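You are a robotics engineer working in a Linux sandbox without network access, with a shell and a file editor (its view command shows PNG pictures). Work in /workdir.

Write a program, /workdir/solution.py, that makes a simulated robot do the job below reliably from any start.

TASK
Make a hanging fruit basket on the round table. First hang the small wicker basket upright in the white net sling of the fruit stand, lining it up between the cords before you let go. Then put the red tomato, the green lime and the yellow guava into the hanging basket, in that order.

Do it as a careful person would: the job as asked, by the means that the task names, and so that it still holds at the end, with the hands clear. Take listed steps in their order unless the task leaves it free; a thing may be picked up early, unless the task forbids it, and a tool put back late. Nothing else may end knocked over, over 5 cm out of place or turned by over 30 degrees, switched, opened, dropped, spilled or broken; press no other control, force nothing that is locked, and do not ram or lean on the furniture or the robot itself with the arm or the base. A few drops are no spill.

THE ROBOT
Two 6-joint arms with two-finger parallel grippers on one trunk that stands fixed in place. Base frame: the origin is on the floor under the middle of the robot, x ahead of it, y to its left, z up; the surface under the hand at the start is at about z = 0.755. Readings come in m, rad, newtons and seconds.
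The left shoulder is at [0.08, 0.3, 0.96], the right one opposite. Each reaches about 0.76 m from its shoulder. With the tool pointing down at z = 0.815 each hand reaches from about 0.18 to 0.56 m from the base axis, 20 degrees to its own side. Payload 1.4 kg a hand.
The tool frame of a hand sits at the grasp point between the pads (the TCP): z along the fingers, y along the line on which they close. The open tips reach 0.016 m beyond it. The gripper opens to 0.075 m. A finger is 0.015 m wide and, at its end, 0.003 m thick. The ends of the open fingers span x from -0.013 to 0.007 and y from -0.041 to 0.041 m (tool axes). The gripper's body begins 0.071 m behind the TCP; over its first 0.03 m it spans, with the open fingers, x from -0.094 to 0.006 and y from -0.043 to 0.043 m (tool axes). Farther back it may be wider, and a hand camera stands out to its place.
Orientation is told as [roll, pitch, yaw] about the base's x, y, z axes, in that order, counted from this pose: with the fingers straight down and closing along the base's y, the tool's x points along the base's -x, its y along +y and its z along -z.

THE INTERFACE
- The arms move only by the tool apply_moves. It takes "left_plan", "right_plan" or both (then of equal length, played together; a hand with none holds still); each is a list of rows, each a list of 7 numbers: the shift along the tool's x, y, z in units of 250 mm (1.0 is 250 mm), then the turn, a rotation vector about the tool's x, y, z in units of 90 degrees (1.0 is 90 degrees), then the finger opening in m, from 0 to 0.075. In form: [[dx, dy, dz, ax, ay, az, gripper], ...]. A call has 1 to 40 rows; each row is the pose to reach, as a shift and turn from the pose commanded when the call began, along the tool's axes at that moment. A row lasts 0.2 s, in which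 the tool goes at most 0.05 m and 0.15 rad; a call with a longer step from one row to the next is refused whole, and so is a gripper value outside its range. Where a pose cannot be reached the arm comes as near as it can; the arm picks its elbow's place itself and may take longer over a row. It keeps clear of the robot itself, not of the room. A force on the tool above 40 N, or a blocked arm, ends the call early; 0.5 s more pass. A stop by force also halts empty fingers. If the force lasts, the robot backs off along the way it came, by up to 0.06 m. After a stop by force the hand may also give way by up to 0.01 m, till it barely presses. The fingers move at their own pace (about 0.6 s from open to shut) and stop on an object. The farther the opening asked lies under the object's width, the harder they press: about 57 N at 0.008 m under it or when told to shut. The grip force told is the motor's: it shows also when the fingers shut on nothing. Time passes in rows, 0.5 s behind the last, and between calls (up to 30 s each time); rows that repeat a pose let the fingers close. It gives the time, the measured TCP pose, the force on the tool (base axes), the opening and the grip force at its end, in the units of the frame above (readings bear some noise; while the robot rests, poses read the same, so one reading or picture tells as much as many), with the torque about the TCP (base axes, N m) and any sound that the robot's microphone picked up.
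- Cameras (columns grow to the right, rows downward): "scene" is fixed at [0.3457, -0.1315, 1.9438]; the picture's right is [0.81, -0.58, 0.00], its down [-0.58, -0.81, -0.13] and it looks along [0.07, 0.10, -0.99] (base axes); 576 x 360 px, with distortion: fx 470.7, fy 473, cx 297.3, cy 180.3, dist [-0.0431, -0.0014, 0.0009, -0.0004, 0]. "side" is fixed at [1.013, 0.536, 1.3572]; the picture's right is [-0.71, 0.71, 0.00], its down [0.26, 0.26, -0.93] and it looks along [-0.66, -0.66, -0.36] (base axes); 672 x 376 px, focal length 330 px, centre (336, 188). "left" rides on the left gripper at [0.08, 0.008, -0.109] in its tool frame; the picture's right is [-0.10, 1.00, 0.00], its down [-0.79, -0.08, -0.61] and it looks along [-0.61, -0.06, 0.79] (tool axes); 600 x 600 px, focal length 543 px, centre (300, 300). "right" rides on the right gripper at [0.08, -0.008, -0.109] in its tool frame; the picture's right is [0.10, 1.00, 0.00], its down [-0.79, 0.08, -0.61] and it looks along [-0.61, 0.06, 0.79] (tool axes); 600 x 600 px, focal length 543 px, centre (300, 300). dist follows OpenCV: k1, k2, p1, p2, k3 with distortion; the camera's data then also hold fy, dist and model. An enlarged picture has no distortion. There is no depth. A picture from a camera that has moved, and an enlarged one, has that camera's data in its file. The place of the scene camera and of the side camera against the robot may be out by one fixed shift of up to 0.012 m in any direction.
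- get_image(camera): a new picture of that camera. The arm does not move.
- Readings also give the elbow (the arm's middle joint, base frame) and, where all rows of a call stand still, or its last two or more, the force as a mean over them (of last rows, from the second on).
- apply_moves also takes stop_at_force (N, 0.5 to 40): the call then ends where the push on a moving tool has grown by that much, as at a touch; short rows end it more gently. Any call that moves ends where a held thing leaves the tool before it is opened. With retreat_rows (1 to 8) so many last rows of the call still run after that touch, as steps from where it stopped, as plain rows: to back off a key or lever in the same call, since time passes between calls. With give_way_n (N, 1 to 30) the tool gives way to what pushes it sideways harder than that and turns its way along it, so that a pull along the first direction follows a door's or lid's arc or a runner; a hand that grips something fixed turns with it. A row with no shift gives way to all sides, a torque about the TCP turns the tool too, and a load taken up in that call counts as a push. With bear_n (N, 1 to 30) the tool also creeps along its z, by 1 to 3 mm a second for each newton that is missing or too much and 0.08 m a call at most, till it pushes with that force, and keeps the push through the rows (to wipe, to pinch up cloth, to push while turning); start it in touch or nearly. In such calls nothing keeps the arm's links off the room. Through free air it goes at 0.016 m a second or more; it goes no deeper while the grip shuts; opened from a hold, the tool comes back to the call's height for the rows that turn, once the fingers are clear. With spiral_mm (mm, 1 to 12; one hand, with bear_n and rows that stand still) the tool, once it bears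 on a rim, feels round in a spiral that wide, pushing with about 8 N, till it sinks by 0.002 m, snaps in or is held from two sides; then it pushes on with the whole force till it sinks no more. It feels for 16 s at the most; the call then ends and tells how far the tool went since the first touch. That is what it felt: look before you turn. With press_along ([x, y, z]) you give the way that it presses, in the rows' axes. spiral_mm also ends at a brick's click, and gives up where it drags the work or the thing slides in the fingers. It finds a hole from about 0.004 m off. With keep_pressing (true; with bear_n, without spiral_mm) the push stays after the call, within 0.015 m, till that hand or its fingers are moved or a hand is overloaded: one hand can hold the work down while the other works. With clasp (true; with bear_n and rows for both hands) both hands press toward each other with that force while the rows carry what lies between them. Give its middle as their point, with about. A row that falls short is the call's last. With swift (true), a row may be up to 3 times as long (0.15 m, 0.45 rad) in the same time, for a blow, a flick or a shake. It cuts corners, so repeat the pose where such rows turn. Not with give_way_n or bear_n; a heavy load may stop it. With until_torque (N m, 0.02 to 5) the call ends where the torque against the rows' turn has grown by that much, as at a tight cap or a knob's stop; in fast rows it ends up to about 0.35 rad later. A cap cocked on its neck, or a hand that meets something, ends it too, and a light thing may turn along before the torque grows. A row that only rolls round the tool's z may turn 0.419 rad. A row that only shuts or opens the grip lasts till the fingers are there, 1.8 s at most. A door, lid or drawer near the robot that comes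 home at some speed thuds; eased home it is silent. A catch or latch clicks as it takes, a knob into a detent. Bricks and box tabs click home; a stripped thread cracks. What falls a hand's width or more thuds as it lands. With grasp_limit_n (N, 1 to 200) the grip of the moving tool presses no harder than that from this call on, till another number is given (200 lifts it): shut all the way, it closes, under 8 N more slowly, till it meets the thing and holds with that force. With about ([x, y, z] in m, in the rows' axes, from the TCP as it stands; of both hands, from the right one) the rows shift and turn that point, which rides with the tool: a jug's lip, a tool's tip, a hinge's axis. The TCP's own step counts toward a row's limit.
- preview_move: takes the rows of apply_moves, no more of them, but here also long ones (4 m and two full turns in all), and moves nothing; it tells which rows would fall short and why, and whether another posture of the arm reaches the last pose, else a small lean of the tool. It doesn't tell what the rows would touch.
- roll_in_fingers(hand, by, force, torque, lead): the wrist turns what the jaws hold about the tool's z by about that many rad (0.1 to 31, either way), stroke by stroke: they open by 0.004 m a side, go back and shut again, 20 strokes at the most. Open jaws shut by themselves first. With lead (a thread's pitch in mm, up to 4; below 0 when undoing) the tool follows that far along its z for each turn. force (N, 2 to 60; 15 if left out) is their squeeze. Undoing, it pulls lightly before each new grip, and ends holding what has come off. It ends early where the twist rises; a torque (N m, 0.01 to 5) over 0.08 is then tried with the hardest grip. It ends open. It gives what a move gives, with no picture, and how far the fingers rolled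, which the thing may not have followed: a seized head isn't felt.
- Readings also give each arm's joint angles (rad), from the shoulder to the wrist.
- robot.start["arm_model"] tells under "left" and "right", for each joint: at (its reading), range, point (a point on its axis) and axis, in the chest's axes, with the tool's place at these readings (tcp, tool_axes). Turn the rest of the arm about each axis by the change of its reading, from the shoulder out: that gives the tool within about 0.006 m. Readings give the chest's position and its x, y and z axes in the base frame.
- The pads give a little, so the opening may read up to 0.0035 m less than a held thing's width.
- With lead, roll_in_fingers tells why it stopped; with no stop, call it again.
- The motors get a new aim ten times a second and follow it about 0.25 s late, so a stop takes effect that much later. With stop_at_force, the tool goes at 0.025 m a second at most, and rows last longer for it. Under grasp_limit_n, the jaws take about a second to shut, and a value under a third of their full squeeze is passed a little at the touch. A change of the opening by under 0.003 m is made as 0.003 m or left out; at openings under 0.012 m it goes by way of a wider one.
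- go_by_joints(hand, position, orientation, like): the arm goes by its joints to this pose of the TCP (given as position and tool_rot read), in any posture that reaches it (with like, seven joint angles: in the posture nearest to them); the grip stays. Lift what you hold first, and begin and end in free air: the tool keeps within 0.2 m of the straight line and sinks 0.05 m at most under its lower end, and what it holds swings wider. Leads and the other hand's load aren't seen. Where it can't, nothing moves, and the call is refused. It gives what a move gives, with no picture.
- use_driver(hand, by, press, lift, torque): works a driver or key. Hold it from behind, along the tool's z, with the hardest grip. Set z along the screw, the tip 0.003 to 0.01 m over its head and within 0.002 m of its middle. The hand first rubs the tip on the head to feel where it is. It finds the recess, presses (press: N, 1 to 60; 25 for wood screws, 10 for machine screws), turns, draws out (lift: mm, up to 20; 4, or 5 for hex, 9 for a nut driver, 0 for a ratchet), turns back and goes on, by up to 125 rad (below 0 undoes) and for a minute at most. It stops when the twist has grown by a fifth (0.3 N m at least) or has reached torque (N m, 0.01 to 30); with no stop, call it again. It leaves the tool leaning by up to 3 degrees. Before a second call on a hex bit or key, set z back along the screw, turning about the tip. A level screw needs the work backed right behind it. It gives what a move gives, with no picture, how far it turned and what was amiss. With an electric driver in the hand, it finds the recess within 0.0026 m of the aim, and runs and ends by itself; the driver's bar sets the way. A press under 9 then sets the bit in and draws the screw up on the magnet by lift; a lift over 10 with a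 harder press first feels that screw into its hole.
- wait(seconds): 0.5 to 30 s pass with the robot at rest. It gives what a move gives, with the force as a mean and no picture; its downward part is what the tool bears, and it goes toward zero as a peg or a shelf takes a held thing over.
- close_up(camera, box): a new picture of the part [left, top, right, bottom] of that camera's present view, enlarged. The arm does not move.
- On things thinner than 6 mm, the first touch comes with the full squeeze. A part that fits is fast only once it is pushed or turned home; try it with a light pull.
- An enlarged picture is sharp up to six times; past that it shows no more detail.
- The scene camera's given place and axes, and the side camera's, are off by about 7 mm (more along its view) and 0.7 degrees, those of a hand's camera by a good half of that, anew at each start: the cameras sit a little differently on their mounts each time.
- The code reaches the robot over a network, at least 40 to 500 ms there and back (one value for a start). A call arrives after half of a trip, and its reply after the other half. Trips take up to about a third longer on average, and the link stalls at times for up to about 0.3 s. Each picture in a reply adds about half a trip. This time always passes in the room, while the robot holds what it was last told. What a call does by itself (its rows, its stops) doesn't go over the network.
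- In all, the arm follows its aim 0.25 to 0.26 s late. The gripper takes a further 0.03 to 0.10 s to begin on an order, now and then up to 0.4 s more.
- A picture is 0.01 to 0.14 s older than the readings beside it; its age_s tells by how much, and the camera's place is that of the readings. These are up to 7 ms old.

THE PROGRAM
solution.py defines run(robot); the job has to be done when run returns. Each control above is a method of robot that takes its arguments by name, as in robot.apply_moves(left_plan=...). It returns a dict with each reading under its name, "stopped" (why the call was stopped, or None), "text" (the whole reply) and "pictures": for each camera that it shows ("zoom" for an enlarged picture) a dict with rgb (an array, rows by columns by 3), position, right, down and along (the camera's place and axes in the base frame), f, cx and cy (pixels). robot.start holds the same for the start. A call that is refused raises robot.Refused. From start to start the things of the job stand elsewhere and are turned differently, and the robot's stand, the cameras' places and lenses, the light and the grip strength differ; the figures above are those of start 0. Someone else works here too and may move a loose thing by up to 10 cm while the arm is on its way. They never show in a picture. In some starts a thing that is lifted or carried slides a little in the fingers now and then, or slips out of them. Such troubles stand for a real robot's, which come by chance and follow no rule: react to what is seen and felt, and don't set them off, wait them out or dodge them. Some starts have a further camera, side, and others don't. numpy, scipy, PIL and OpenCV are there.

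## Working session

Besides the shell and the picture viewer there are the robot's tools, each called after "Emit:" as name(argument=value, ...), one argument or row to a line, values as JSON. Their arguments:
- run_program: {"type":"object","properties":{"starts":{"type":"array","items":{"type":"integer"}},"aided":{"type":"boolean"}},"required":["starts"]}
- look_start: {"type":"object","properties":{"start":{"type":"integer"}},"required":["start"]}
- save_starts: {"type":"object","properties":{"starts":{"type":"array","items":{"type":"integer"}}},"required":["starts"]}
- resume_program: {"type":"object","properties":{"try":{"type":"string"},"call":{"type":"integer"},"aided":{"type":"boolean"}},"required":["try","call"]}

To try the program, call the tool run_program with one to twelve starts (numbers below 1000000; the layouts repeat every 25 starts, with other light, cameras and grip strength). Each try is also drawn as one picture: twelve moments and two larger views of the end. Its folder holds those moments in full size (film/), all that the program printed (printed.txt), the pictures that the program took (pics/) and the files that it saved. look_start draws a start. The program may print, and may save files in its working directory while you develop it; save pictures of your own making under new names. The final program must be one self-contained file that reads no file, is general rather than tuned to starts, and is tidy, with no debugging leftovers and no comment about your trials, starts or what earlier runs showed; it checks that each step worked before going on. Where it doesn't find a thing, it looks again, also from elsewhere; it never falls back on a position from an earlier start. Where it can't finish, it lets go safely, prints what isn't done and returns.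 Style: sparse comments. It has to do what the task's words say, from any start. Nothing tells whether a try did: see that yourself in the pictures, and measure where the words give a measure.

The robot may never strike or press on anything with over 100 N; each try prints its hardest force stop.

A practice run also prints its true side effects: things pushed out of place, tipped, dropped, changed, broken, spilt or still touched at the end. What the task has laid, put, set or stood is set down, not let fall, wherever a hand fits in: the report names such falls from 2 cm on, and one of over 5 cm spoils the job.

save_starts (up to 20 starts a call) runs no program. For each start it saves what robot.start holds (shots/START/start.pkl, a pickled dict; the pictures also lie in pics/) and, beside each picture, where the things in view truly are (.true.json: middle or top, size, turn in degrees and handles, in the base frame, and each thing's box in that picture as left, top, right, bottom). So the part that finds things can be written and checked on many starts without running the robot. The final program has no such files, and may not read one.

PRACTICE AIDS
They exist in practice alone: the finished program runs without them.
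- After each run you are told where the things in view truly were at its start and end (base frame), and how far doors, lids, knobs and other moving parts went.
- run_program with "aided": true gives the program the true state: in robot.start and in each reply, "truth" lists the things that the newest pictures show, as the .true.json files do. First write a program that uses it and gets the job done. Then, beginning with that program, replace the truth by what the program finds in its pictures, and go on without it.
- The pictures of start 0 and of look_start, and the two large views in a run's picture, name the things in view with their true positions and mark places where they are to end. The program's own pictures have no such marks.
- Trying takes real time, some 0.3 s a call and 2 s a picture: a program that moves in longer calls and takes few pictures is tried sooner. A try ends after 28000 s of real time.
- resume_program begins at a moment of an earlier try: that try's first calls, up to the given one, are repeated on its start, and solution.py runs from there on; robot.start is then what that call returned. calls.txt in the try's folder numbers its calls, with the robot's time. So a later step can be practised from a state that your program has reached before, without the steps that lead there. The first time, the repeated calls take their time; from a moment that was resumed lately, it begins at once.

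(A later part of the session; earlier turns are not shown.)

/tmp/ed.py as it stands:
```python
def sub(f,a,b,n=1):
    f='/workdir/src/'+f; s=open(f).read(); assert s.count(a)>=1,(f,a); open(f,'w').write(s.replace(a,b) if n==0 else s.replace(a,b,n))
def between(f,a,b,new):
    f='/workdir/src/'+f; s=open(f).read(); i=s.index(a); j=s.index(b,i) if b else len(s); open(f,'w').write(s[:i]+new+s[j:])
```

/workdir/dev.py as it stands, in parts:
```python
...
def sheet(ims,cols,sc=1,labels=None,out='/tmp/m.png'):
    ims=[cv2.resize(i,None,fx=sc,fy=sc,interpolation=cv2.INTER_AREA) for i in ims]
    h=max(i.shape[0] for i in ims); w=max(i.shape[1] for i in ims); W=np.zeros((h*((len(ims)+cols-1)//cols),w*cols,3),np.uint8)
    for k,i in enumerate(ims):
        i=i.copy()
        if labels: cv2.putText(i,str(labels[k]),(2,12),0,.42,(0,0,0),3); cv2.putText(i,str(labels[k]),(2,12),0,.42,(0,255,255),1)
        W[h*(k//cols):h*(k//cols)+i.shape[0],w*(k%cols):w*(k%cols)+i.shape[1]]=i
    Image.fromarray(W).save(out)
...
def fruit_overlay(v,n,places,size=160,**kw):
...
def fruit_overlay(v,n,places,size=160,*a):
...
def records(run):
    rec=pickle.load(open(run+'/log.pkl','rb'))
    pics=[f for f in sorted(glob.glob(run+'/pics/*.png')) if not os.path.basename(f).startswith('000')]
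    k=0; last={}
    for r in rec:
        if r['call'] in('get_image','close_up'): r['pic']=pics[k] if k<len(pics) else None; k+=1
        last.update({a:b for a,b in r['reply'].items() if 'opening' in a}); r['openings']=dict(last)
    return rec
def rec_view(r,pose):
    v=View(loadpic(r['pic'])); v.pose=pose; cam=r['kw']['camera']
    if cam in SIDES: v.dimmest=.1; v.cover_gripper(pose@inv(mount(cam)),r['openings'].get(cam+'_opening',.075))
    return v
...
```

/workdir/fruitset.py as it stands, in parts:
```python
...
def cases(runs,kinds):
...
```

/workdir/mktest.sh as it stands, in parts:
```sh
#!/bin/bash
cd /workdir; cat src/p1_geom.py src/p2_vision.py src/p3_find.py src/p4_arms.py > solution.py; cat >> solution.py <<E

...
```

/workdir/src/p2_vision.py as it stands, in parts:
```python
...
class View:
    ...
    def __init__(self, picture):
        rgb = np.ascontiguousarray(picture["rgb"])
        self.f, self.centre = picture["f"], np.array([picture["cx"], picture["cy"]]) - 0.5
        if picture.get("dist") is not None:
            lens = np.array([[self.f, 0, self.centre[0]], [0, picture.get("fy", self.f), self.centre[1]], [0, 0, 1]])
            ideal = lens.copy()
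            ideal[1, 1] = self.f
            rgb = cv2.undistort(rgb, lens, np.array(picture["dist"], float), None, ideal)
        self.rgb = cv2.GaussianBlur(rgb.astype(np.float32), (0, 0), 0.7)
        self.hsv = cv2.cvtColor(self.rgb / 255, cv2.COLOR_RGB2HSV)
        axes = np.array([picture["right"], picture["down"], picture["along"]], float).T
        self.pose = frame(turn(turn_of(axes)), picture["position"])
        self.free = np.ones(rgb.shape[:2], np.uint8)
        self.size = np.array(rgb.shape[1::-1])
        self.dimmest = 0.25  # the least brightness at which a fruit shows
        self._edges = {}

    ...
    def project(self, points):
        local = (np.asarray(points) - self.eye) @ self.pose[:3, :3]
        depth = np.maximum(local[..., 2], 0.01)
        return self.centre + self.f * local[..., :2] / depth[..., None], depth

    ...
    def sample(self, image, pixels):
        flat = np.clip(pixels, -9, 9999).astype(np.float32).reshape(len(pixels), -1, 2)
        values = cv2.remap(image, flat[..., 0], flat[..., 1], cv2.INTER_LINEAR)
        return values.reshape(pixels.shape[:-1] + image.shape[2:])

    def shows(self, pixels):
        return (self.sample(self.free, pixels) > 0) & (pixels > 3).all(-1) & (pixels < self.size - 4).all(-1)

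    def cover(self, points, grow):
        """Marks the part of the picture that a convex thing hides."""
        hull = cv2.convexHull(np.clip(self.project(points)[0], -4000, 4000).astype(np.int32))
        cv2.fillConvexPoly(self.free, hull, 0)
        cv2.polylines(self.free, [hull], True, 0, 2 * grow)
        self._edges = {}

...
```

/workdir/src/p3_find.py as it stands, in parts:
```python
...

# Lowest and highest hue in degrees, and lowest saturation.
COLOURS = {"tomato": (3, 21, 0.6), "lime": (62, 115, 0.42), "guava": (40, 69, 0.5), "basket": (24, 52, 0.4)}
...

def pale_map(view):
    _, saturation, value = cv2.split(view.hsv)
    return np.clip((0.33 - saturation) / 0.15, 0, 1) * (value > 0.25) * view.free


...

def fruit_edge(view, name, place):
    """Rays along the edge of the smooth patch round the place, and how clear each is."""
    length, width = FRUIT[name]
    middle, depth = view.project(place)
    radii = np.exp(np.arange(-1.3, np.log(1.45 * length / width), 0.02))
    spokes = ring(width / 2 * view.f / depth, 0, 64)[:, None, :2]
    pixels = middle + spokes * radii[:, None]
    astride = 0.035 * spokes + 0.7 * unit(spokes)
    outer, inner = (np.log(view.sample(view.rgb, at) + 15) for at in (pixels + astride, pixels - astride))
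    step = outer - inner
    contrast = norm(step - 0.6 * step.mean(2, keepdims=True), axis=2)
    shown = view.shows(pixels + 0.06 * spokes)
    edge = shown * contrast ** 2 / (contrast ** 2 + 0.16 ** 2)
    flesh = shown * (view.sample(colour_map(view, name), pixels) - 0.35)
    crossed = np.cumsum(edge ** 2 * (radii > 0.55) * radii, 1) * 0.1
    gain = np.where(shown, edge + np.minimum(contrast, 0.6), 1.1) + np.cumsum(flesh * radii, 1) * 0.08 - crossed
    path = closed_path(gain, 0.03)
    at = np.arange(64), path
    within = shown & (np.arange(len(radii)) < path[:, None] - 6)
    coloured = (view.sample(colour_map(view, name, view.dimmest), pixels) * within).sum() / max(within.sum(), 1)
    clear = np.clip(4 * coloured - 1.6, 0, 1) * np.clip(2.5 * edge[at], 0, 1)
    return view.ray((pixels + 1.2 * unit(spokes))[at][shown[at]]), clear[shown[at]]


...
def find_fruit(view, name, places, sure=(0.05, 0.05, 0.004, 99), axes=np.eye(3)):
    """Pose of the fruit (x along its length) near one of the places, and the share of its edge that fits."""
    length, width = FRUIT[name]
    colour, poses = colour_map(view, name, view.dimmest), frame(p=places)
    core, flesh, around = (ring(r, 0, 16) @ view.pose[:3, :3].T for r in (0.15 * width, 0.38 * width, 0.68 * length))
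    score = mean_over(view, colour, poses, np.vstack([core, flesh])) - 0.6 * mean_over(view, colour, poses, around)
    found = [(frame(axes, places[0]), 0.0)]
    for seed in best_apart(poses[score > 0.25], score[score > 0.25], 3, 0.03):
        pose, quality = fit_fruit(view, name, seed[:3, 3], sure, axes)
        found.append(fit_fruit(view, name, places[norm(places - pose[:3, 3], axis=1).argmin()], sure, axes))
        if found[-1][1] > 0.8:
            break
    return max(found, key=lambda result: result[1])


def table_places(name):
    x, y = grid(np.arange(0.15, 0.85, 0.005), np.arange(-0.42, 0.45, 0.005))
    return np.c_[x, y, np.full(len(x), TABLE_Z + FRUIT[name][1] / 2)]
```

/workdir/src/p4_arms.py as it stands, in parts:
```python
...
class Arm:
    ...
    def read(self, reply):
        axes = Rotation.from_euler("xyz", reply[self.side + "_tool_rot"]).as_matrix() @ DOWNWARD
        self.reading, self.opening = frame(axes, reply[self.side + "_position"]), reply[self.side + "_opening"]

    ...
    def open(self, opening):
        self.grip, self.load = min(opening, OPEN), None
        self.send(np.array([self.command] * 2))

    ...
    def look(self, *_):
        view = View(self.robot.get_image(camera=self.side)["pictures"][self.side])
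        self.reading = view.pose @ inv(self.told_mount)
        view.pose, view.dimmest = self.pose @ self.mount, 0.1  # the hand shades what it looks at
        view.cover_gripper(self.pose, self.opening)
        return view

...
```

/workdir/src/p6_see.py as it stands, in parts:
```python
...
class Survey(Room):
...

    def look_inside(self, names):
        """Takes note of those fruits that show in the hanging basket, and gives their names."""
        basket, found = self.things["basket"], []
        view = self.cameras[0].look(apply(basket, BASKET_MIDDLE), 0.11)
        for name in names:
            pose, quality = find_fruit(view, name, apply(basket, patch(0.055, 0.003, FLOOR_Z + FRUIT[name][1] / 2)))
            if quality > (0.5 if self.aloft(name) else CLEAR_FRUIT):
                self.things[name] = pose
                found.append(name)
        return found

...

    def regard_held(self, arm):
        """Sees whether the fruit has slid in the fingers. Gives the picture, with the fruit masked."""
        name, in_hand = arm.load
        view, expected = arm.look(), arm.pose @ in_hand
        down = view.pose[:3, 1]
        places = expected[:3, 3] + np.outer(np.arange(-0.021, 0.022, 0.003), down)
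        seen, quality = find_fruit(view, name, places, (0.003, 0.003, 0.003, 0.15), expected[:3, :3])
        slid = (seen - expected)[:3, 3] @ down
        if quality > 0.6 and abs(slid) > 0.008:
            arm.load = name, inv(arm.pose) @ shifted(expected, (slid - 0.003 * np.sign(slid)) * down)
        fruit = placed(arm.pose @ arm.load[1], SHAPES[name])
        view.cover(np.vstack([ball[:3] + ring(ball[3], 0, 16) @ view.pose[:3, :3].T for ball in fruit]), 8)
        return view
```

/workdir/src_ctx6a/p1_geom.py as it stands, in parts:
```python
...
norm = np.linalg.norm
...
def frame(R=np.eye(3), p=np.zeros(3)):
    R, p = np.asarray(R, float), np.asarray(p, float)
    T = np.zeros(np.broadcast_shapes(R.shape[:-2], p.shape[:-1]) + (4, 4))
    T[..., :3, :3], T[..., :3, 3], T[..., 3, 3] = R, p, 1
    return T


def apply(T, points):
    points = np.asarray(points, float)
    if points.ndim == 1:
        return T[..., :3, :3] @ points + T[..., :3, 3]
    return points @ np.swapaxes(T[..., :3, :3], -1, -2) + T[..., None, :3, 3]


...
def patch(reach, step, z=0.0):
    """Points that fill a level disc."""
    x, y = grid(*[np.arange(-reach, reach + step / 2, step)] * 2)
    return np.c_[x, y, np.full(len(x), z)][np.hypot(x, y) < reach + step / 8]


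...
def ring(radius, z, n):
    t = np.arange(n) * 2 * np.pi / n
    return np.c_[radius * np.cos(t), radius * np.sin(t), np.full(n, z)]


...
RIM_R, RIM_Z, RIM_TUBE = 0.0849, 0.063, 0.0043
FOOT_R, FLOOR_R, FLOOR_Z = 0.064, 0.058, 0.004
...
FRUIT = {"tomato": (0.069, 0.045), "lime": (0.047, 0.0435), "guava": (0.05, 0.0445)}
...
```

Emit:
run_program(
  starts=[200,201,202,203,204,205,206,207,208,210,211,213],
)

```text
start 200: the program ran to its end; ended at 225 s after 137 calls; force stops 0; side effects: none; picture: runs/030_start200/film.png
truly, at the start (base frame, m): bread basket middle [0.53, 0.17, 0.789], turned -48.0 degrees; macrame banana stand middle [0.543, -0.119, 0.939], turned 135.0 degrees; plum tomato middle [0.334, -0.116, 0.778], turned 18.0 degrees; lime middle [0.412, 0.096, 0.777], turned 79.0 degrees; guava middle [0.245, -0.028, 0.777], turned -75.0 degrees; straw mat middle [0.61, -0.128, 0.757], turned 135.0 degrees; shopping note middle [0.731, 0.066, 0.755], its own corners [[0.796, 0.075, 0.755], [0.696, 0.121, 0.755], [0.666, 0.058, 0.755], [0.766, 0.011, 0.756]], 100% lying open
truly, at the end (base frame, m): bread basket middle [0.504, -0.08, 1.019], turned -47.0 degrees; macrame banana stand middle [0.543, -0.119, 0.939], turned 135.0 degrees; plum tomato middle [0.537, -0.078, 1.012], turned -24.0 degrees; lime middle [0.505, -0.121, 1.011], turned 22.0 degrees; guava middle [0.469, -0.07, 1.018], turned -91.0 degrees; straw mat middle [0.61, -0.128, 0.757], turned 135.0 degrees
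truly, parts that move: fan pull chain slides from 0 (shut) to 18 (open) mm: -0 at the start, -0 to -0 on the way, -0 at the end
The basket hangs in the sling with the fruit in it.

start 201: the program ran to its end; ended at 208 s after 135 calls; force stops 0; side effects: none; picture: runs/030_start201/film.png
truly, at the start (base frame, m): bread basket middle [0.54, 0.249, 0.789], turned -64.0 degrees; macrame banana stand middle [0.578, -0.083, 0.939], turned 135.0 degrees; plum tomato middle [0.304, -0.095, 0.778], turned 58.0 degrees; lime middle [0.395, 0.022, 0.777], turned 34.0 degrees; guava middle [0.322, 0.062, 0.777], turned -129.0 degrees; straw mat middle [0.646, -0.093, 0.757], turned 135.0 degrees; shopping note middle [0.766, 0.102, 0.755], its own corners [[0.831, 0.11, 0.755], [0.731, 0.157, 0.755], [0.702, 0.093, 0.755], [0.801, 0.047, 0.756]], 100% lying open
truly, at the end (base frame, m): bread basket middle [0.54, -0.046, 1.019], turned -67.0 degrees; macrame banana stand middle [0.578, -0.083, 0.939], turned 135.0 degrees; plum tomato middle [0.574, -0.04, 1.013], turned 58.0 degrees; lime middle [0.526, -0.083, 1.012], turned 62.0 degrees; guava middle [0.522, -0.04, 1.016], turned 175.0 degrees
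truly, parts that move: fan pull chain slides from 0 (shut) to 18 (open) mm: -0 at the start, -0 to -0 on the way, -0 at the end
The basket hangs in the sling with the fruit in it.

start 202: the program ran to its end; ended at 207 s after 147 calls; force stops 0; side effects: none; picture: runs/030_start202/film.png
truly, at the start (base frame, m): bread basket middle [0.556, 0.224, 0.789], turned -129.0 degrees; macrame banana stand middle [0.578, -0.083, 0.939], turned 135.0 degrees; plum tomato middle [0.288, 0.018, 0.778], turned 102.0 degrees; lime middle [0.463, 0.105, 0.777], turned -89.0 degrees; guava middle [0.38, 0.069, 0.777], turned 65.0 degrees; straw mat middle [0.646, -0.093, 0.757], turned 135.0 degrees; shopping note middle [0.766, 0.102, 0.755], its own corners [[0.831, 0.11, 0.755], [0.731, 0.157, 0.755], [0.702, 0.093, 0.755], [0.801, 0.047, 0.756]], 100% lying open
truly, at the end (base frame, m): bread basket middle [0.543, -0.047, 1.021], turned -124.0 degrees; macrame banana stand middle [0.578, -0.083, 0.939], turned 135.0 degrees; plum tomato middle [0.571, -0.053, 1.018], turned -13.0 degrees; lime middle [0.518, -0.079, 1.013], turned -78.0 degrees; guava middle [0.507, -0.035, 1.015], turned -52.0 degrees
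truly, parts that move: fan pull chain slides from 0 (shut) to 18 (open) mm: -0 at the start, -0 to -0 on the way, -0 at the end
Setback: the lime is not where it was.
The basket hangs in the sling with the fruit in it.

start 203: the program ran to its end; ended at 232 s after 140 calls; force stops 0; side effects: none; picture: runs/030_start203/film.png
truly, at the start (base frame, m): bread basket middle [0.53, 0.243, 0.789], turned -36.0 degrees; macrame banana stand middle [0.578, -0.083, 0.939], turned 135.0 degrees; plum tomato middle [0.327, -0.093, 0.778], turned 25.0 degrees; lime middle [0.443, 0.08, 0.777], turned -140.0 degrees; guava middle [0.3, 0.033, 0.777], turned 113.0 degrees; straw mat middle [0.646, -0.093, 0.757], turned 135.0 degrees; shopping note middle [0.766, 0.102, 0.755], its own corners [[0.831, 0.11, 0.755], [0.731, 0.157, 0.755], [0.702, 0.093, 0.755], [0.801, 0.047, 0.756]], 100% lying open
truly, at the end (base frame, m): bread basket middle [0.54, -0.047, 1.02], turned -36.0 degrees; macrame banana stand middle [0.578, -0.083, 0.939], turned 135.0 degrees; plum tomato middle [0.577, -0.033, 1.013], turned 90.0 degrees; lime middle [0.531, -0.017, 1.015], turned -165.0 degrees; guava middle [0.554, -0.087, 1.015], turned 2.0 degrees
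truly, parts that move: fan pull chain slides from 0 (shut) to 18 (open) mm: -0 at the start, -0 to -0 on the way, -0 at the end
The basket hangs in the sling with the fruit in it.

start 204: the program ran to its end; ended at 231 s after 131 calls; force stops 0; side effects: none; picture: runs/030_start204/film.png
truly, at the start (base frame, m): bread basket middle [0.566, 0.127, 0.789], turned 135.0 degrees; macrame banana stand middle [0.578, -0.154, 0.939], turned 135.0 degrees; plum tomato middle [0.38, -0.179, 0.778], turned 116.0 degrees; lime middle [0.455, 0.018, 0.777], turned -172.0 degrees; guava middle [0.291, -0.061, 0.777], turned 68.0 degrees; straw mat middle [0.646, -0.164, 0.757], turned 135.0 degrees
truly, at the end (base frame, m): bread basket middle [0.541, -0.117, 1.02], turned 154.0 degrees; macrame banana stand middle [0.578, -0.154, 0.939], turned 135.0 degrees; plum tomato middle [0.568, -0.098, 1.014], turned 174.0 degrees; lime middle [0.514, -0.145, 1.014], turned 138.0 degrees; guava middle [0.563, -0.151, 1.013], turned 21.0 degrees; straw mat middle [0.646, -0.164, 0.757], turned 135.0 degrees
truly, parts that move: fan pull chain slides from 0 (shut) to 18 (open) mm: -0 at the start, -0 to -0 on the way, -0 at the end
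The basket hangs in the sling with the fruit in it.

start 205: the program ran to its end; ended at 229 s after 139 calls; force stops 0; side effects: none; picture: runs/030_start205/film.png
truly, at the start (base frame, m): bread basket middle [0.457, 0.209, 0.789], turned 133.0 degrees; macrame banana stand middle [0.543, -0.119, 0.939], turned 135.0 degrees; plum tomato middle [0.268, -0.066, 0.778], turned -56.0 degrees; lime middle [0.372, 0.079, 0.777], turned -30.0 degrees; guava middle [0.421, 0.032, 0.777], turned 40.0 degrees; straw mat middle [0.61, -0.128, 0.757], turned 135.0 degrees; shopping note middle [0.731, 0.066, 0.755], its own corners [[0.796, 0.075, 0.755], [0.696, 0.121, 0.755], [0.666, 0.058, 0.755], [0.766, 0.011, 0.756]], 100% lying open
truly, at the end (base frame, m): bread basket middle [0.507, -0.083, 1.02], turned 139.0 degrees; macrame banana stand middle [0.543, -0.119, 0.939], turned 135.0 degrees; plum tomato middle [0.537, -0.072, 1.014], turned -139.0 degrees; lime middle [0.518, -0.124, 1.017], turned 24.0 degrees; guava middle [0.485, -0.097, 1.018], turned 23.0 degrees; straw mat middle [0.61, -0.128, 0.757], turned 135.0 degrees
truly, parts that move: fan pull chain slides from 0 (shut) to 18 (open) mm: -0 at the start, -0 to -0 on the way, -0 at the end
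The basket hangs in the sling with the fruit in it.

start 206: the program ran to its end; ended at 278 s after 169 calls; force stops 0; side effects: none; picture: runs/030_start206/film.png
truly, at the start (base frame, m): bread basket middle [0.528, 0.25, 0.789], turned 139.0 degrees; macrame banana stand middle [0.543, -0.048, 0.939], turned 135.0 degrees; plum tomato middle [0.268, 0.046, 0.778], turned -40.0 degrees; lime middle [0.344, 0.095, 0.777], turned -163.0 degrees; guava middle [0.442, 0.129, 0.777], turned -148.0 degrees; straw mat middle [0.61, -0.058, 0.757], turned 135.0 degrees; shopping note middle [0.731, 0.137, 0.755], its own corners [[0.796, 0.145, 0.755], [0.696, 0.192, 0.755], [0.666, 0.128, 0.755], [0.766, 0.082, 0.756]], 100% lying open
truly, at the end (base frame, m): bread basket middle [0.513, -0.001, 1.02], turned 140.0 degrees; macrame banana stand middle [0.549, -0.037, 0.939], turned 135.0 degrees; plum tomato middle [0.532, 0.028, 1.016], turned -98.0 degrees; lime middle [0.483, 0.027, 1.015], turned -145.0 degrees; guava middle [0.442, 0.129, 0.777], turned -148.0 degrees
truly, parts that move: fan pull chain slides from 0 (shut) to 18 (open) mm: -0 at the start, -0 to -0 on the way, -0 at the end
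Setback: the guava is not where it was.
Setback: the guava is not where it was.
Setback: the guava is not where it was.
Setback: the guava is not where it was.
Setback: the guava is not where it was.
Setback: the right arm was stopped: it fell short.
Setback: the right arm was stopped: it fell short.
Not done: guava.

start 207: the program ran to its end; ended at 202 s after 137 calls; force stops 0; side effects: none; picture: runs/030_start207/film.png
truly, at the start (base frame, m): bread basket middle [0.454, 0.236, 0.789], turned 52.0 degrees; macrame banana stand middle [0.507, -0.083, 0.939], turned 135.0 degrees; plum tomato middle [0.255, -0.019, 0.778], turned 88.0 degrees; lime middle [0.338, 0.143, 0.777], turned 83.0 degrees; guava middle [0.363, 0.06, 0.777], turned -119.0 degrees; straw mat middle [0.575, -0.093, 0.757], turned 135.0 degrees; shopping note middle [0.696, 0.102, 0.755], its own corners [[0.76, 0.11, 0.755], [0.661, 0.157, 0.755], [0.631, 0.093, 0.755], [0.731, 0.047, 0.756]], 100% lying open
truly, at the end (base frame, m): bread basket middle [0.469, -0.045, 1.019], turned 45.0 degrees; macrame banana stand middle [0.507, -0.083, 0.939], turned 135.0 degrees; plum tomato middle [0.501, -0.044, 1.013], turned -2.0 degrees; lime middle [0.478, -0.086, 1.011], turned 12.0 degrees; guava middle [0.446, -0.037, 1.016], turned -130.0 degrees; straw mat middle [0.575, -0.093, 0.757], turned 135.0 degrees
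truly, parts that move: fan pull chain slides from 0 (shut) to 18 (open) mm: -0 at the start, -0 to -0 on the way, -0 at the end
The basket hangs in the sling with the fruit in it.

start 208: the program ran to its end; ended at 246 s after 147 calls; force stops 0; side effects: none; picture: runs/030_start208/film.png
truly, at the start (base frame, m): bread basket middle [0.545, 0.161, 0.789], turned -41.0 degrees; macrame banana stand middle [0.543, -0.119, 0.939], turned 135.0 degrees; plum tomato middle [0.231, -0.065, 0.778], turned -86.0 degrees; lime middle [0.421, 0.079, 0.777], turned 7.0 degrees; guava middle [0.355, 0.018, 0.777], turned -100.0 degrees; straw mat middle [0.61, -0.128, 0.757], turned 135.0 degrees; shopping note middle [0.731, 0.066, 0.755], its own corners [[0.796, 0.075, 0.755], [0.696, 0.121, 0.755], [0.666, 0.058, 0.755], [0.766, 0.011, 0.756]], 100% lying open
truly, at the end (base frame, m): bread basket middle [0.508, -0.085, 1.021], turned -32.0 degrees; macrame banana stand middle [0.543, -0.119, 0.939], turned 135.0 degrees; plum tomato middle [0.502, -0.05, 1.011], turned -145.0 degrees; lime middle [0.522, -0.091, 1.018], turned -48.0 degrees; guava middle [0.471, -0.097, 1.013], turned -120.0 degrees; straw mat middle [0.61, -0.128, 0.757], turned 135.0 degrees
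truly, parts that move: fan pull chain slides from 0 (shut) to 18 (open) mm: -0 at the start, -0 to -0 on the way, -0 at the end
The basket hangs in the sling with the fruit in it.

start 210: the program ran to its end; ended at 214 s after 136 calls; force stops 0; side effects: none; picture: runs/030_start210/film.png
truly, at the start (base frame, m): bread basket middle [0.528, 0.259, 0.789], turned 123.0 degrees; macrame banana stand middle [0.543, -0.048, 0.939], turned 135.0 degrees; plum tomato middle [0.226, -0.006, 0.778], turned -65.0 degrees; lime middle [0.407, 0.143, 0.777], turned -58.0 degrees; guava middle [0.301, 0.107, 0.777], turned 132.0 degrees; straw mat middle [0.61, -0.058, 0.757], turned 135.0 degrees; shopping note middle [0.731, 0.137, 0.755], its own corners [[0.796, 0.145, 0.755], [0.696, 0.192, 0.755], [0.666, 0.128, 0.755], [0.766, 0.082, 0.756]], 100% lying open
truly, at the end (base frame, m): bread basket middle [0.507, -0.012, 1.02], turned 113.0 degrees; macrame banana stand middle [0.543, -0.048, 0.939], turned 135.0 degrees; plum tomato middle [0.536, 0.002, 1.016], turned 173.0 degrees; lime middle [0.474, 0.014, 1.015], turned -74.0 degrees; guava middle [0.5, -0.036, 1.016], turned 51.0 degrees
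truly, parts that move: fan pull chain slides from 0 (shut) to 18 (open) mm: -0 at the start, -0 to -0 on the way, -0 at the end
The basket hangs in the sling with the fruit in it.

start 211: the program ran to its end; ended at 221 s after 137 calls; force stops 0; side effects: none; picture: runs/030_start211/film.png
truly, at the start (base frame, m): bread basket middle [0.624, 0.167, 0.789], turned 44.0 degrees; macrame banana stand middle [0.614, -0.119, 0.939], turned 135.0 degrees; plum tomato middle [0.373, -0.081, 0.778], turned -36.0 degrees; lime middle [0.474, 0.046, 0.777], turned -141.0 degrees; guava middle [0.352, 0.013, 0.777], turned 142.0 degrees; straw mat middle [0.681, -0.128, 0.757], turned 135.0 degrees
truly, at the end (base frame, m): bread basket middle [0.577, -0.082, 1.02], turned 69.0 degrees; macrame banana stand middle [0.613, -0.119, 0.939], turned 135.0 degrees; plum tomato middle [0.608, -0.069, 1.016], turned -19.0 degrees; lime middle [0.538, -0.084, 1.014], turned 136.0 degrees; guava middle [0.574, -0.113, 1.015], turned -154.0 degrees
truly, parts that move: fan pull chain slides from 0 (shut) to 18 (open) mm: -0 at the start, -0 to -0 on the way, -0 at the end
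The basket hangs in the sling with the fruit in it.

start 213: the program ran to its end; ended at 214 s after 134 calls; force stops 0; side effects: none; picture: runs/030_start213/film.png
truly, at the start (base frame, m): bread basket middle [0.566, 0.198, 0.789], turned 135.0 degrees; macrame banana stand middle [0.578, -0.083, 0.939], turned 135.0 degrees; plum tomato middle [0.373, 0.036, 0.778], turned -40.0 degrees; lime middle [0.442, 0.09, 0.777], turned 38.0 degrees; guava middle [0.255, -0.008, 0.777], turned 38.0 degrees; straw mat middle [0.646, -0.093, 0.757], turned 135.0 degrees; shopping note middle [0.766, 0.102, 0.755], its own corners [[0.831, 0.11, 0.755], [0.731, 0.157, 0.755], [0.702, 0.093, 0.755], [0.801, 0.047, 0.756]], 100% lying open
truly, at the end (base frame, m): bread basket middle [0.54, -0.045, 1.019], turned 137.0 degrees; macrame banana stand middle [0.578, -0.083, 0.939], turned 135.0 degrees; plum tomato middle [0.578, -0.036, 1.016], turned 62.0 degrees; lime middle [0.553, -0.083, 1.011], turned -30.0 degrees; guava middle [0.522, -0.049, 1.014], turned -13.0 degrees
truly, parts that move: fan pull chain slides from 0 (shut) to 18 (open) mm: -0 at the start, -0 to -0 on the way, -0 at the end
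The basket hangs in the sling with the fruit in it.
```

```bash
cd /workdir; grep -E "SETBACK|STOP|fruit right|bias right|close|fit stand 3|fruit scene.*guava" runs/030_start206/log.txt | cut -c1-140 | tail -42; cat > /tmp/a.py <<'E'
from dev import *
ims=[];lab=[];full=[]
for run,nm in (('runs/030_start206','guava'),('runs/030_start202','lime')):
  rec=records(run)
  for r in rec:
    for f in r.get('fruit',[]):
        name,pose,places,res,a=f
        if r['kw'].get('camera')=='right' and name==nm and res[1]<.72 and 'regard_lying' in r['stack']:
            v=rec_view(r,pose); im,p,q=fruit_overlay(v,name,places,220,*a); ims.append(im); lab.append(f"{r['n']} {q:.2f}")
            c=v.project(p[:3,3])[0].astype(int).clip(40,560); h=v.hsv[c[1]-30:c[1]+30,c[0]-30:c[0]+30].reshape(-1,3); print(r['n'],np.percentile(h,[10,50,90],axis=0).T.round(2).tolist())
            full.append(cv2.resize(np.clip(v.rgb,0,255).astype(np.uint8),(220,220)))
sheet(ims+full,len(ims),1,lab*2)
E
python -c "import sys; sys.path.insert(0,'.'); exec(open('/tmp/a.py').read())"
```

```text
[89 135s]  fruit right q 1.00 lime [304.1  35.8  21.2] yaw -132
[89 135s]  bias right by [-0.  -4.6 -3.4] [-0.3 -0.6  1.1  2.3 -2.5 -1.7] [ 0.5 -4.9 -1.2]
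[92 138s]  fruit right q 1.00 lime [303.6  37.   19.4] yaw -132
[92 138s]  bias right by [ 0.2 -1.  -1.6] [-0.4 -0.5  1.1  2.4 -2.5 -1.7] [ 0.3 -4.9 -1.4]
[96 147s] close right opening 0.0403 tcp [303.2  38.7  19.7] head 38 pitch 20
[99 158s]  fruit right q 1.00 lime [144.3  68.2 338.4] yaw 32
[99 158s]  bias right by [-3.3  0.8  4. ] [-0.2 -0.7  0.9  2.5 -2.5 -1.6] [-1.4 -5.9 -0.6]
[101 164s]  fruit right q 1.00 lime [138.2   0.7 358.8] yaw 39
[109 175s]  bias right by [3.1 0.  0.8] [-0.  -0.7  1.   2.  -2.7 -1.8] [-0.8 -5.8 -0.6]
[112 175s]  fit stand 3 q 0.29 d [ 0.1 -0.1  0. ] [ 0.   0.  -0.1] right
[114 175s]  fruit scene q 0.84 guava [73.9 74.5 20.5] yaw -97
[116 185s]  fruit right q 0.00 guava [138.2 151.5  18.2] yaw 0
[116 185s] SETBACK the guava is not where it was
[118 190s]  bias right by [ 0.8  0.2 -0.2] [ 0.  -0.7  1.   2.  -2.8 -1.8] [-0.3 -5.4 -0.3]
[121 190s]  fit stand 3 q 0.29 d [0. 0. 0.] [ 0.  0. -0.] right
[123 190s]  fruit scene q 0.82 guava [74.  74.6 20.6] yaw -95
[125 200s]  fruit right q 0.70 guava [59.4 82.8 -1.4] yaw 116
[125 200s] SETBACK the guava is not where it was
[127 207s]  bias right by [ 1.  -0.1 -0.5] [ 0.  -0.6  1.1  2.  -2.8 -1.9] [ 0.2 -5.3 -0.4]
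[130 207s]  fit stand 3 q 0.29 d [0.2 0.1 0. ] [-0.   0.  -0.1] right
[132 207s]  fruit scene q 0.85 guava [73.7 76.9 20.3] yaw 72
[134 216s]  fruit right q 0.00 guava [137.9 154.   18.2] yaw 0
[134 216s] SETBACK the guava is not where it was
[136 221s]  bias right by [ 0.2  1.2 -0. ] [ 0.1 -0.6  1.   1.9 -2.9 -2. ] [ 0.5 -4.7 -0.2]
[139 221s]  fit stand 3 q 0.29 d [-0.  0.  0.] [ 0.  0. -0.] right
[141 221s]  fruit scene q 0.82 guava [73.6 76.7 20.5] yaw 74
[143 231s]  fruit right q 0.66 guava [73.5 89.5 21.8] yaw 101
[143 231s] SETBACK the guava is not where it was
[145 237s]  bias right by [-0.2  0.2 -0.5] [ 0.2 -0.6  1.1  2.  -2.9 -2. ] [ 0.7 -4.5  0.1]
[148 237s]  fit stand 3 q 0.29 d [0.  0.1 0. ] [-0.  0.  0.] right
[150 237s]  fruit scene q 0.84 guava [73.5 76.8 20.4] yaw 73
[152 247s]  fruit right q 0.02 guava [ 86.5 -51.5  15.5] yaw 116
[152 247s] SETBACK the guava is not where it was
[154 252s]  bias right by [ 0.2 -0.2  0. ] [ 0.2 -0.5  1.1  2.  -3.  -2. ] [ 1.  -4.3  0.5]
[157 252s]  fit stand 3 q 0.30 d [-0.  0.  0.] [-0.  0.  0.] right
[159 252s]  fruit scene q 0.84 guava [73.8 74.7 20.5] yaw -98
[161 262s]  fruit right q 0.91 guava [75.6 75.9 -2. ] yaw -21
[161 262s]  bias right by [ 2.1 -0.4 20.2] [-0.2 -2.1  1.8  2.6 -2.5 -2.2] [ 7.  -1.8  2.8]
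[164 266s]  fruit right q 0.72 guava [75.9 70.2  4.1] yaw -22
[164 266s]  bias right by [ 0.2 -3.4 14.2] [-0.5 -2.8  2.2  2.7 -2.3 -2.3] [ 8.1 -1.3  6.2]
[166 269s] SETBACK the right arm was stopped: it fell short
[168 276s] SETBACK the right arm was stopped: it fell short
116 [[16.09, 42.13, 354.18], [0.32, 0.33, 0.37], [0.52, 0.66, 0.77]]
125 [[41.45, 43.3, 45.24], [0.48, 0.56, 0.65], [0.47, 0.54, 0.62]]
134 [[7.86, 40.68, 354.42], [0.32, 0.34, 0.42], [0.51, 0.59, 0.75]]
143 [[42.61, 44.43, 47.42], [0.46, 0.54, 0.63], [0.47, 0.56, 0.64]]
152 [[47.83, 51.09, 55.23], [0.31, 0.41, 0.5], [0.46, 0.68, 0.91]]
84 [[11.81, 71.39, 89.73], [0.27, 0.45, 0.83], [0.22, 0.25, 0.61]]
```

View /tmp/m.png

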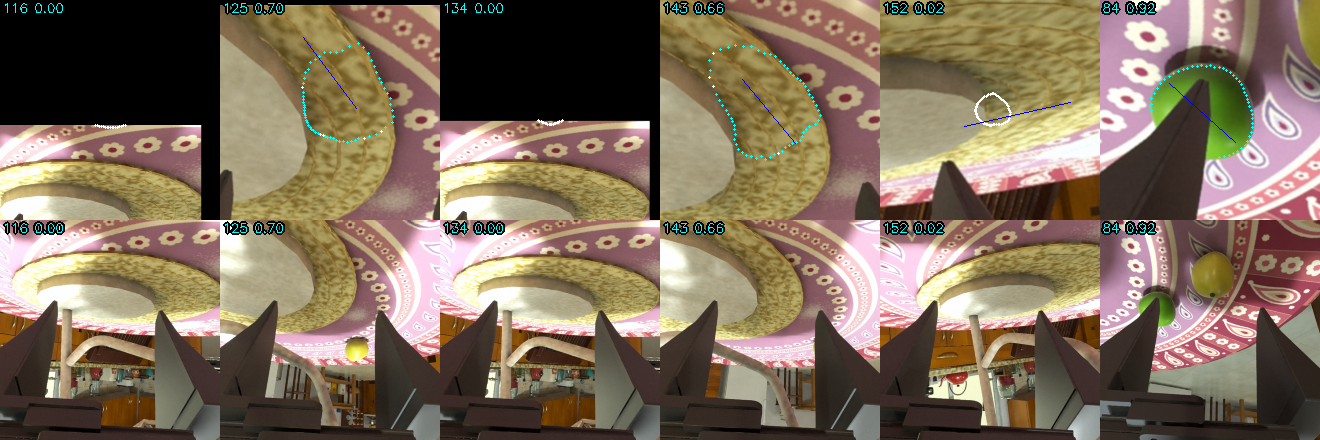

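```bash
cd /workdir && cat > /tmp/feat.py <<'E'
exec(open('dev.py').read())
import collections
def feats(v,name,pose):
    c,d=v.project(pose[:3,3]); R=FRUIT[name][1]/2*v.f/d
    px=(c+patch(.8*R,R/10)[:,:2])[:,None]; ok=v.shows(px)[:,0]
    if ok.sum()<20: return None
    L=np.log(v.rgb.mean(2)+15)
    x0,y0=np.clip((c-3*R).astype(int),0,None); x1,y1=(c+3*R).astype(int); sub=L[y0:y1,x0:x1]
    s1,s2=max(.5,R/25),max(1.5,R/7)
    band=np.zeros_like(L); band[y0:y1,x0:x1]=np.abs(cv2.GaussianBlur(sub,(0,0),s1)-cv2.GaussianBlur(sub,(0,0),s2))
    h=v.sample(v.hsv,px)[:,0][ok]
    return [R,np.median(v.sample(band,px)[:,0][ok]),*np.median(h,0)]
out=[]
runs=[r for r in sorted(glob.glob('runs/025*')+glob.glob('runs/026*')+glob.glob('runs/029*')+glob.glob('runs/030*')) if os.path.exists(r+'/log.pkl')]
for run in runs:
    rec=records(run); seen=collections.Counter()
    for r in rec:
        if not r.get('pic'): continue
        for e in r.get('fruit',[]):
            name,pose,places,res=e[:4]
            kind=([k for k in ('regard_lying','regard_held','look_inside') if k in r['stack']]+['spot'])[0]
            bad='206' in run and name=='guava' and r['n']>=77 and res[0][2,3]<.9 and norm(res[0][:2,3]-[.442,.129])>.05
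            if res[1]<.5 or (seen[kind,name]>=2 and not bad): continue
            seen[kind,name]+=1
            v=rec_view(r,pose); f=feats(v,name,res[0])
            if f: out.append((run,r['n'],kind,name,not bad,res[1],*f))
            if kind=='spot' and seen[kind,name]==2 and not bad:
                v.cover(res[0][:3,3]+ring(.045,0,12),2); v.cover(apply(r['things']['basket'],np.vstack([ring(RIM_R+RIM_TUBE,RIM_Z,24),ring(FOOT_R,0,24)])),2) if 'basket' in r['things'] else 0
                p,q=find_fruit(v,name,table_places(name)); f=feats(v,name,p) if q>.3 else None
                if f: out.append((run,r['n'],kind,name,False,q,*f))
pickle.dump(out,open('/tmp/feat.pkl','wb'))
S=collections.defaultdict(list)
for o in out: S[o[2:5]].append(o[5:])
for k in sorted(S):
    a=np.array(S[k]); P=lambda j,n=2: np.percentile(a[:,j],[0,50,100]).round(n)
    print(k,len(a),'q',P(0),'R',P(1,0),'rough',P(2,3),'hue',P(3,0),'sat',P(4))
z=[float(l.split('[')[2].split(']')[0].split()[2]) for run in runs for a,l in zip(open(run+'/log.txt').readlines(),open(run+'/log.txt').readlines()[1:]) if ' fruit ' in a and 'bias' in l and '206' not in run]
print('z miss',len(z),np.percentile(z,[0,1,5,50,95,99,100]))
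E
time python /tmp/feat.py
```

```text
('look_inside', 'guava', True) 21 q [1. 1. 1.] R [35. 36. 36.] rough [0.019 0.026 0.032] hue [54. 59. 68.] sat [0.66 0.71 0.77]
('look_inside', 'lime', True) 48 q [0.94 1.   1.  ] R [34. 35. 36.] rough [0.012 0.019 0.027] hue [81. 86. 93.] sat [0.75 0.8  0.83]
('look_inside', 'tomato', True) 50 q [0.89 1.   1.  ] R [35. 36. 37.] rough [0.009 0.014 0.025] hue [10. 12. 14.] sat [0.73 0.87 0.9 ]
('regard_held', 'guava', True) 44 q [1. 1. 1.] R [82. 85. 97.] rough [0.013 0.02  0.028] hue [44. 48. 51.] sat [0.72 0.79 0.83]
('regard_held', 'lime', True) 45 q [0.55 1.   1.  ] R [80. 85. 94.] rough [0.013 0.022 0.039] hue [71. 77. 84.] sat [0.72 0.8  0.9 ]
('regard_held', 'tomato', True) 50 q [0.74 1.   1.  ] R [ 83.  87. 100.] rough [0.012 0.022 0.043] hue [ 6. 10. 14.] sat [0.81 0.88 0.93]
('regard_lying', 'guava', False) 4 q [0.66 0.71 0.91] R [58. 64. 65.] rough [0.052 0.055 0.057] hue [43. 44. 44.] sat [0.53 0.54 0.55]
('regard_lying', 'guava', True) 46 q [0.94 1.   1.  ] R [58. 65. 75.] rough [0.011 0.017 0.027] hue [45. 48. 57.] sat [0.71 0.75 0.81]
('regard_lying', 'lime', True) 50 q [0.52 1.   1.  ] R [44. 62. 74.] rough [0.015 0.019 0.036] hue [73. 78. 90.] sat [0.67 0.75 0.81]
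('regard_lying', 'tomato', True) 54 q [0.84 1.   1.  ] R [58. 66. 76.] rough [0.01  0.024 0.037] hue [ 7. 10. 12.] sat [0.77 0.83 0.9 ]
('spot', 'guava', False) 23 q [0.3  0.76 0.87] R [11. 12. 13.] rough [0.014 0.044 0.057] hue [42. 45. 56.] sat [0.49 0.53 0.69]
('spot', 'guava', True) 54 q [0.76 1.   1.  ] R [11. 12. 13.] rough [0.01  0.013 0.045] hue [45. 58. 68.] sat [0.54 0.68 0.73]
('spot', 'lime', False) 3 q [1. 1. 1.] R [12. 12. 12.] rough [0.012 0.013 0.013] hue [63. 63. 63.] sat [0.66 0.67 0.67]
('spot', 'lime', True) 53 q [0.75 1.   1.  ] R [11. 12. 12.] rough [0.01  0.013 0.036] hue [67. 86. 92.] sat [0.63 0.75 0.79]
('spot', 'tomato', False) 4 q [0.34 0.75 0.81] R [11. 12. 12.] rough [0.004 0.006 0.01 ] hue [4. 4. 5.] sat [0.6  0.63 0.65]
('spot', 'tomato', True) 54 q [1. 1. 1.] R [12. 12. 13.] rough [0.011 0.017 0.022] hue [10. 11. 12.] sat [0.79 0.84 0.87]
z miss 192 [-16.3    -9.15   -7.1    -0.9     9.16   16.727  18.1  ]
real	0m39.208s
user	0m36.782s
sys	0m2.157s
```

```bash
cd /workdir && cat > /tmp/a.py <<'E'
exec(open('/tmp/ed.py').read())
between('p3_find.py','# Lowest and highest hue','def pale_map','''# Lowest and highest hue in degrees, lowest saturation and lowest brightness: in the light, and in a hand's shade.
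LIT = {"tomato": (6, 22, 0.66, 0.25), "lime": (73, 115, 0.55, 0.25), "guava": (45, 75, 0.57, 0.25),
       "basket": (24, 52, 0.4, 0.1)}
SHADED = {**LIT, "tomato": (2, 21, 0.62, 0.1), "lime": (63, 115, 0.45, 0.1), "guava": (39, 66, 0.59, 0.1)}


def colour_map(view, name):
    hue, saturation, value = cv2.split(view.hsv)
    low, high, vivid, bright = (SHADED if view.shaded else LIT)[name]
    within = np.min([(hue - low) / 4, (high - hue) / 4, (saturation - vivid) / 0.1, 2 * (value / bright - 1)], 0)
    return np.clip(within + 0.5, 0, 1) * view.free


''')
sub('p3_find.py','colour_map(view, name, view.dimmest), frame(p=places)','colour_map(view, name), frame(p=places)')
sub('p2_vision.py','        self.dimmest = 0.25  # the least brightness at which a fruit shows\n','        self.shaded = False\n')
sub('p4_arms.py','view.pose, view.dimmest = self.pose @ self.mount, 0.1  # the hand shades what it looks at','view.pose, view.shaded = self.pose @ self.mount, True')
sub('p3_find.py','''    flesh = shown * (view.sample(colour_map(view, name), pixels) - 0.35)
''','''    colour = view.sample(colour_map(view, name), pixels)
    flesh = shown * (colour - 0.35)
''')
sub('p3_find.py','''    coloured = (view.sample(colour_map(view, name, view.dimmest), pixels) * within).sum() / max(within.sum(), 1)
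    clear = np.clip(4 * coloured - 1.6, 0, 1) * np.clip(2.5 * edge[at], 0, 1)
''','''    if not within.any():
        return np.zeros((0, 3)), np.zeros(0)
    light = (outer + inner).mean(2) / 2
    mottle = np.median(np.abs(light - cv2.GaussianBlur(light, (0, 0), sigmaX=4, sigmaY=2))[within])
    _LAST[:] = colour[within].mean(), mottle
    clear = np.clip(4 * colour[within].mean() - 1.6, 0, 1) * np.clip(2.5 * edge[at], 0, 1)
''')
sub('p3_find.py','def fruit_edge(','_LAST=[0,0]\ndef fruit_edge(')
E
python /tmp/a.py; sed -i 's/v.dimmest=.1;/v.shaded=True;/' dev.py; cat > /tmp/feat2.py <<'E'
exec(open('dev.py').read())
import collections
if not os.path.exists('/tmp/cases.pkl'):
  out=[]
  runs=[r for r in sorted(glob.glob('runs/025*')+glob.glob('runs/026*')+glob.glob('runs/029*')+glob.glob('runs/030*')) if os.path.exists(r+'/log.pkl')]
  for run in runs:
    rec=records(run); seen=collections.Counter()
    for r in rec:
        if not r.get('pic'): continue
        for e in r.get('fruit',[]):
            name,pose,places,res,args=e
            kind=([k for k in ('regard_lying','regard_held','look_inside') if k in r['stack']]+['spot'])[0]
            bad='206' in run and name=='guava' and r['n']>=77 and res[0][2,3]<.9 and norm(res[0][:2,3]-[.442,.129])>.05
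            if res[1]<.5 or (seen[kind,name]>=2 and not bad): continue
            seen[kind,name]+=1
            rr={k:r[k] for k in ('pic','kw','openings','things','n')}
            out.append((run,rr,kind,name,not bad,pose,places,args,res[0],False))
            if kind=='spot' and seen[kind,name]==2 and not bad: out.append((run,rr,kind,name,False,pose,places,args,res[0],True))
  pickle.dump(out,open('/tmp/cases.pkl','wb'))
S=collections.defaultdict(list); odd=[]
for run,r,kind,name,good,pose,places,args,old,hide in pickle.load(open('/tmp/cases.pkl','rb')):
    v=rec_view(r,pose)
    if hide: v.cover(old[:3,3]+ring(.045,0,12),2)
    if places is None:
        places=table_places(name)
        if 'basket' in r['things']: v.cover(apply(r['things']['basket'],np.vstack([ring(RIM_R+RIM_TUBE,RIM_Z,24),ring(FOOT_R,0,24)])),2)
    p,q=find_fruit(v,name,places,*args)
    L=globals().get('_LAST',[0,0]); L[:]=0,0
    if q>0: fruit_edge(v,name,places[norm(places-p[:3,3],axis=1).argmin()])
    if good and (q<.8 or norm((p-old)[:3,3])>.01): odd.append((run[5:],r['n'],kind,name,round(q,2),np.round(L,3).tolist(),round(norm((p-old)[:3,3]),3)))
    if good or q>.1: S[kind,name,good].append((q,*L))
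for k in sorted(S):
    a=np.array(S[k]); P=lambda j,n=2: np.percentile(a[:,j],[0,10,50,90,100]).round(n)
    print(k,len(a),'q',P(0),'col',P(1)[:3],'mottle',P(2,3))
for o in odd: print(*o)
E
time python /tmp/feat2.py
```

```text
('look_inside', 'guava', True) 21 q [1. 1. 1. 1. 1.] col [0.78 0.86 0.93] mottle [0.005 0.006 0.008 0.009 0.011]
('look_inside', 'lime', True) 48 q [0.94 1.   1.   1.   1.  ] col [0.87 0.91 0.96] mottle [0.005 0.006 0.007 0.009 0.012]
('look_inside', 'tomato', True) 50 q [0.76 0.98 1.   1.   1.  ] col [0.59 0.83 0.94] mottle [0.006 0.008 0.011 0.016 0.018]
('regard_held', 'guava', True) 44 q [0.84 0.95 1.   1.   1.  ] col [0.95 0.96 0.98] mottle [0.007 0.008 0.01  0.013 0.014]
('regard_held', 'lime', True) 45 q [0.4  0.68 1.   1.   1.  ] col [0.95 0.97 0.99] mottle [0.007 0.008 0.011 0.013 0.015]
('regard_held', 'tomato', True) 50 q [0.75 0.87 1.   1.   1.  ] col [0.89 0.94 0.98] mottle [0.009 0.011 0.013 0.018 0.021]
('regard_lying', 'guava', True) 46 q [0.94 1.   1.   1.   1.  ] col [0.89 0.93 0.97] mottle [0.006 0.007 0.009 0.011 0.013]
('regard_lying', 'lime', True) 50 q [1. 1. 1. 1. 1.] col [0.95 0.98 0.99] mottle [0.006 0.007 0.01  0.013 0.016]
('regard_lying', 'tomato', True) 54 q [0.83 1.   1.   1.   1.  ] col [0.79 0.94 0.97] mottle [0.01  0.011 0.015 0.021 0.024]
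('spot', 'guava', False) 8 q [0.56 0.59 0.61 0.61 0.62] col [0.93 0.93 0.93] mottle [0.004 0.005 0.005 0.006 0.006]
('spot', 'guava', True) 54 q [0.56 1.   1.   1.   1.  ] col [0.85 0.93 0.98] mottle [0.004 0.004 0.005 0.006 0.009]
('spot', 'lime', True) 53 q [0. 1. 1. 1. 1.] col [0.   0.93 0.96] mottle [0.    0.005 0.006 0.008 0.009]
('spot', 'tomato', True) 54 q [1. 1. 1. 1. 1.] col [0.85 0.9  0.94] mottle [0.008 0.009 0.011 0.013 0.018]
026_start109 93 regard_held lime 0.55 [0.9850000143051147, 0.012000000104308128] 0.0
026_start120 101 regard_held lime 0.73 [0.9850000143051147, 0.010999999940395355] 0.0
029_start16 84 regard_held lime 0.59 [0.9850000143051147, 0.00800000037997961] 0.0
029_start16 86 regard_held lime 0.64 [0.9900000095367432, 0.008999999612569809] 0.001
029_start22 85 regard_held lime 0.79 [0.9900000095367432, 0.012000000104308128] 0.0
029_start29 105 regard_held lime 0.4 [0.9919999837875366, 0.012000000104308128] 0.004
029_start37 51 spot guava 0.78 [0.9789999723434448, 0.004999999888241291] 0.001
030_start201 92 regard_held lime 0.61 [0.9929999709129333, 0.013000000268220901] 0.0
030_start202 2 spot lime 1.0 [0.9319999814033508, 0.00800000037997961] 0.089
030_start202 52 spot lime 0.0 [0, 0] 0.557
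030_start202 81 look_inside tomato 0.76 [0.5899999737739563, 0.014000000432133675] 0.0
030_start206 58 spot guava 0.56 [0.9269999861717224, 0.004999999888241291] 0.223
030_start206 101 regard_held lime 0.74 [0.9890000224113464, 0.010999999940395355] 0.001
030_start207 71 regard_held tomato 0.75 [0.968999981880188, 0.019999999552965164] 0.0
030_start208 2 spot lime 0.74 [0.9200000166893005, 0.00800000037997961] 0.0
real	2m17.802s
user	2m11.917s
sys	0m4.856s
```

```bash
cd /workdir && cat > /tmp/a.py <<'E'
exec(open('dev.py').read())
LIT['guava']=(40,69,.5,.25); SHADED['guava']=(40,69,.5,.1); k=0
for run,r,kind,name,good,pose,places,args,old,hide in pickle.load(open('/tmp/cases.pkl','rb')):
    if good or name!='guava': continue
    v=rec_view(r,pose)
    if hide: v.cover(old[:3,3]+ring(.045,0,12),2)
    if places is None:
        places=table_places(name)
        if 'basket' in r['things']: v.cover(apply(r['things']['basket'],np.vstack([ring(RIM_R+RIM_TUBE,RIM_Z,24),ring(FOOT_R,0,24)])),2)
    p,q=find_fruit(v,name,places,*args)
    if q>.5: fruit_edge(v,name,places[norm(places-p[:3,3],axis=1).argmin()]); print(kind[:7],'%.2f'%q,'%.3f'%_LAST[1],end=' | ')
E
python /tmp/a.py
```

```text
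spot 0.83 0.020 | spot 0.57 0.017 | spot 0.53 0.018 | spot 0.87 0.018 | spot 0.53 0.014 | spot 0.84 0.017 | spot 0.80 0.019 | spot 0.57 0.005 | spot 0.84 0.017 | spot 0.84 0.018 | spot 0.82 0.018 | regard_ 0.70 0.040 | spot 0.85 0.017 | spot 0.81 0.018 | regard_ 0.66 0.040 | spot 0.84 0.017 | spot 0.84 0.018 | regard_ 0.91 0.039 | regard_ 0.72 0.042 | spot 0.59 0.021 | spot 0.76 0.015 | 
```

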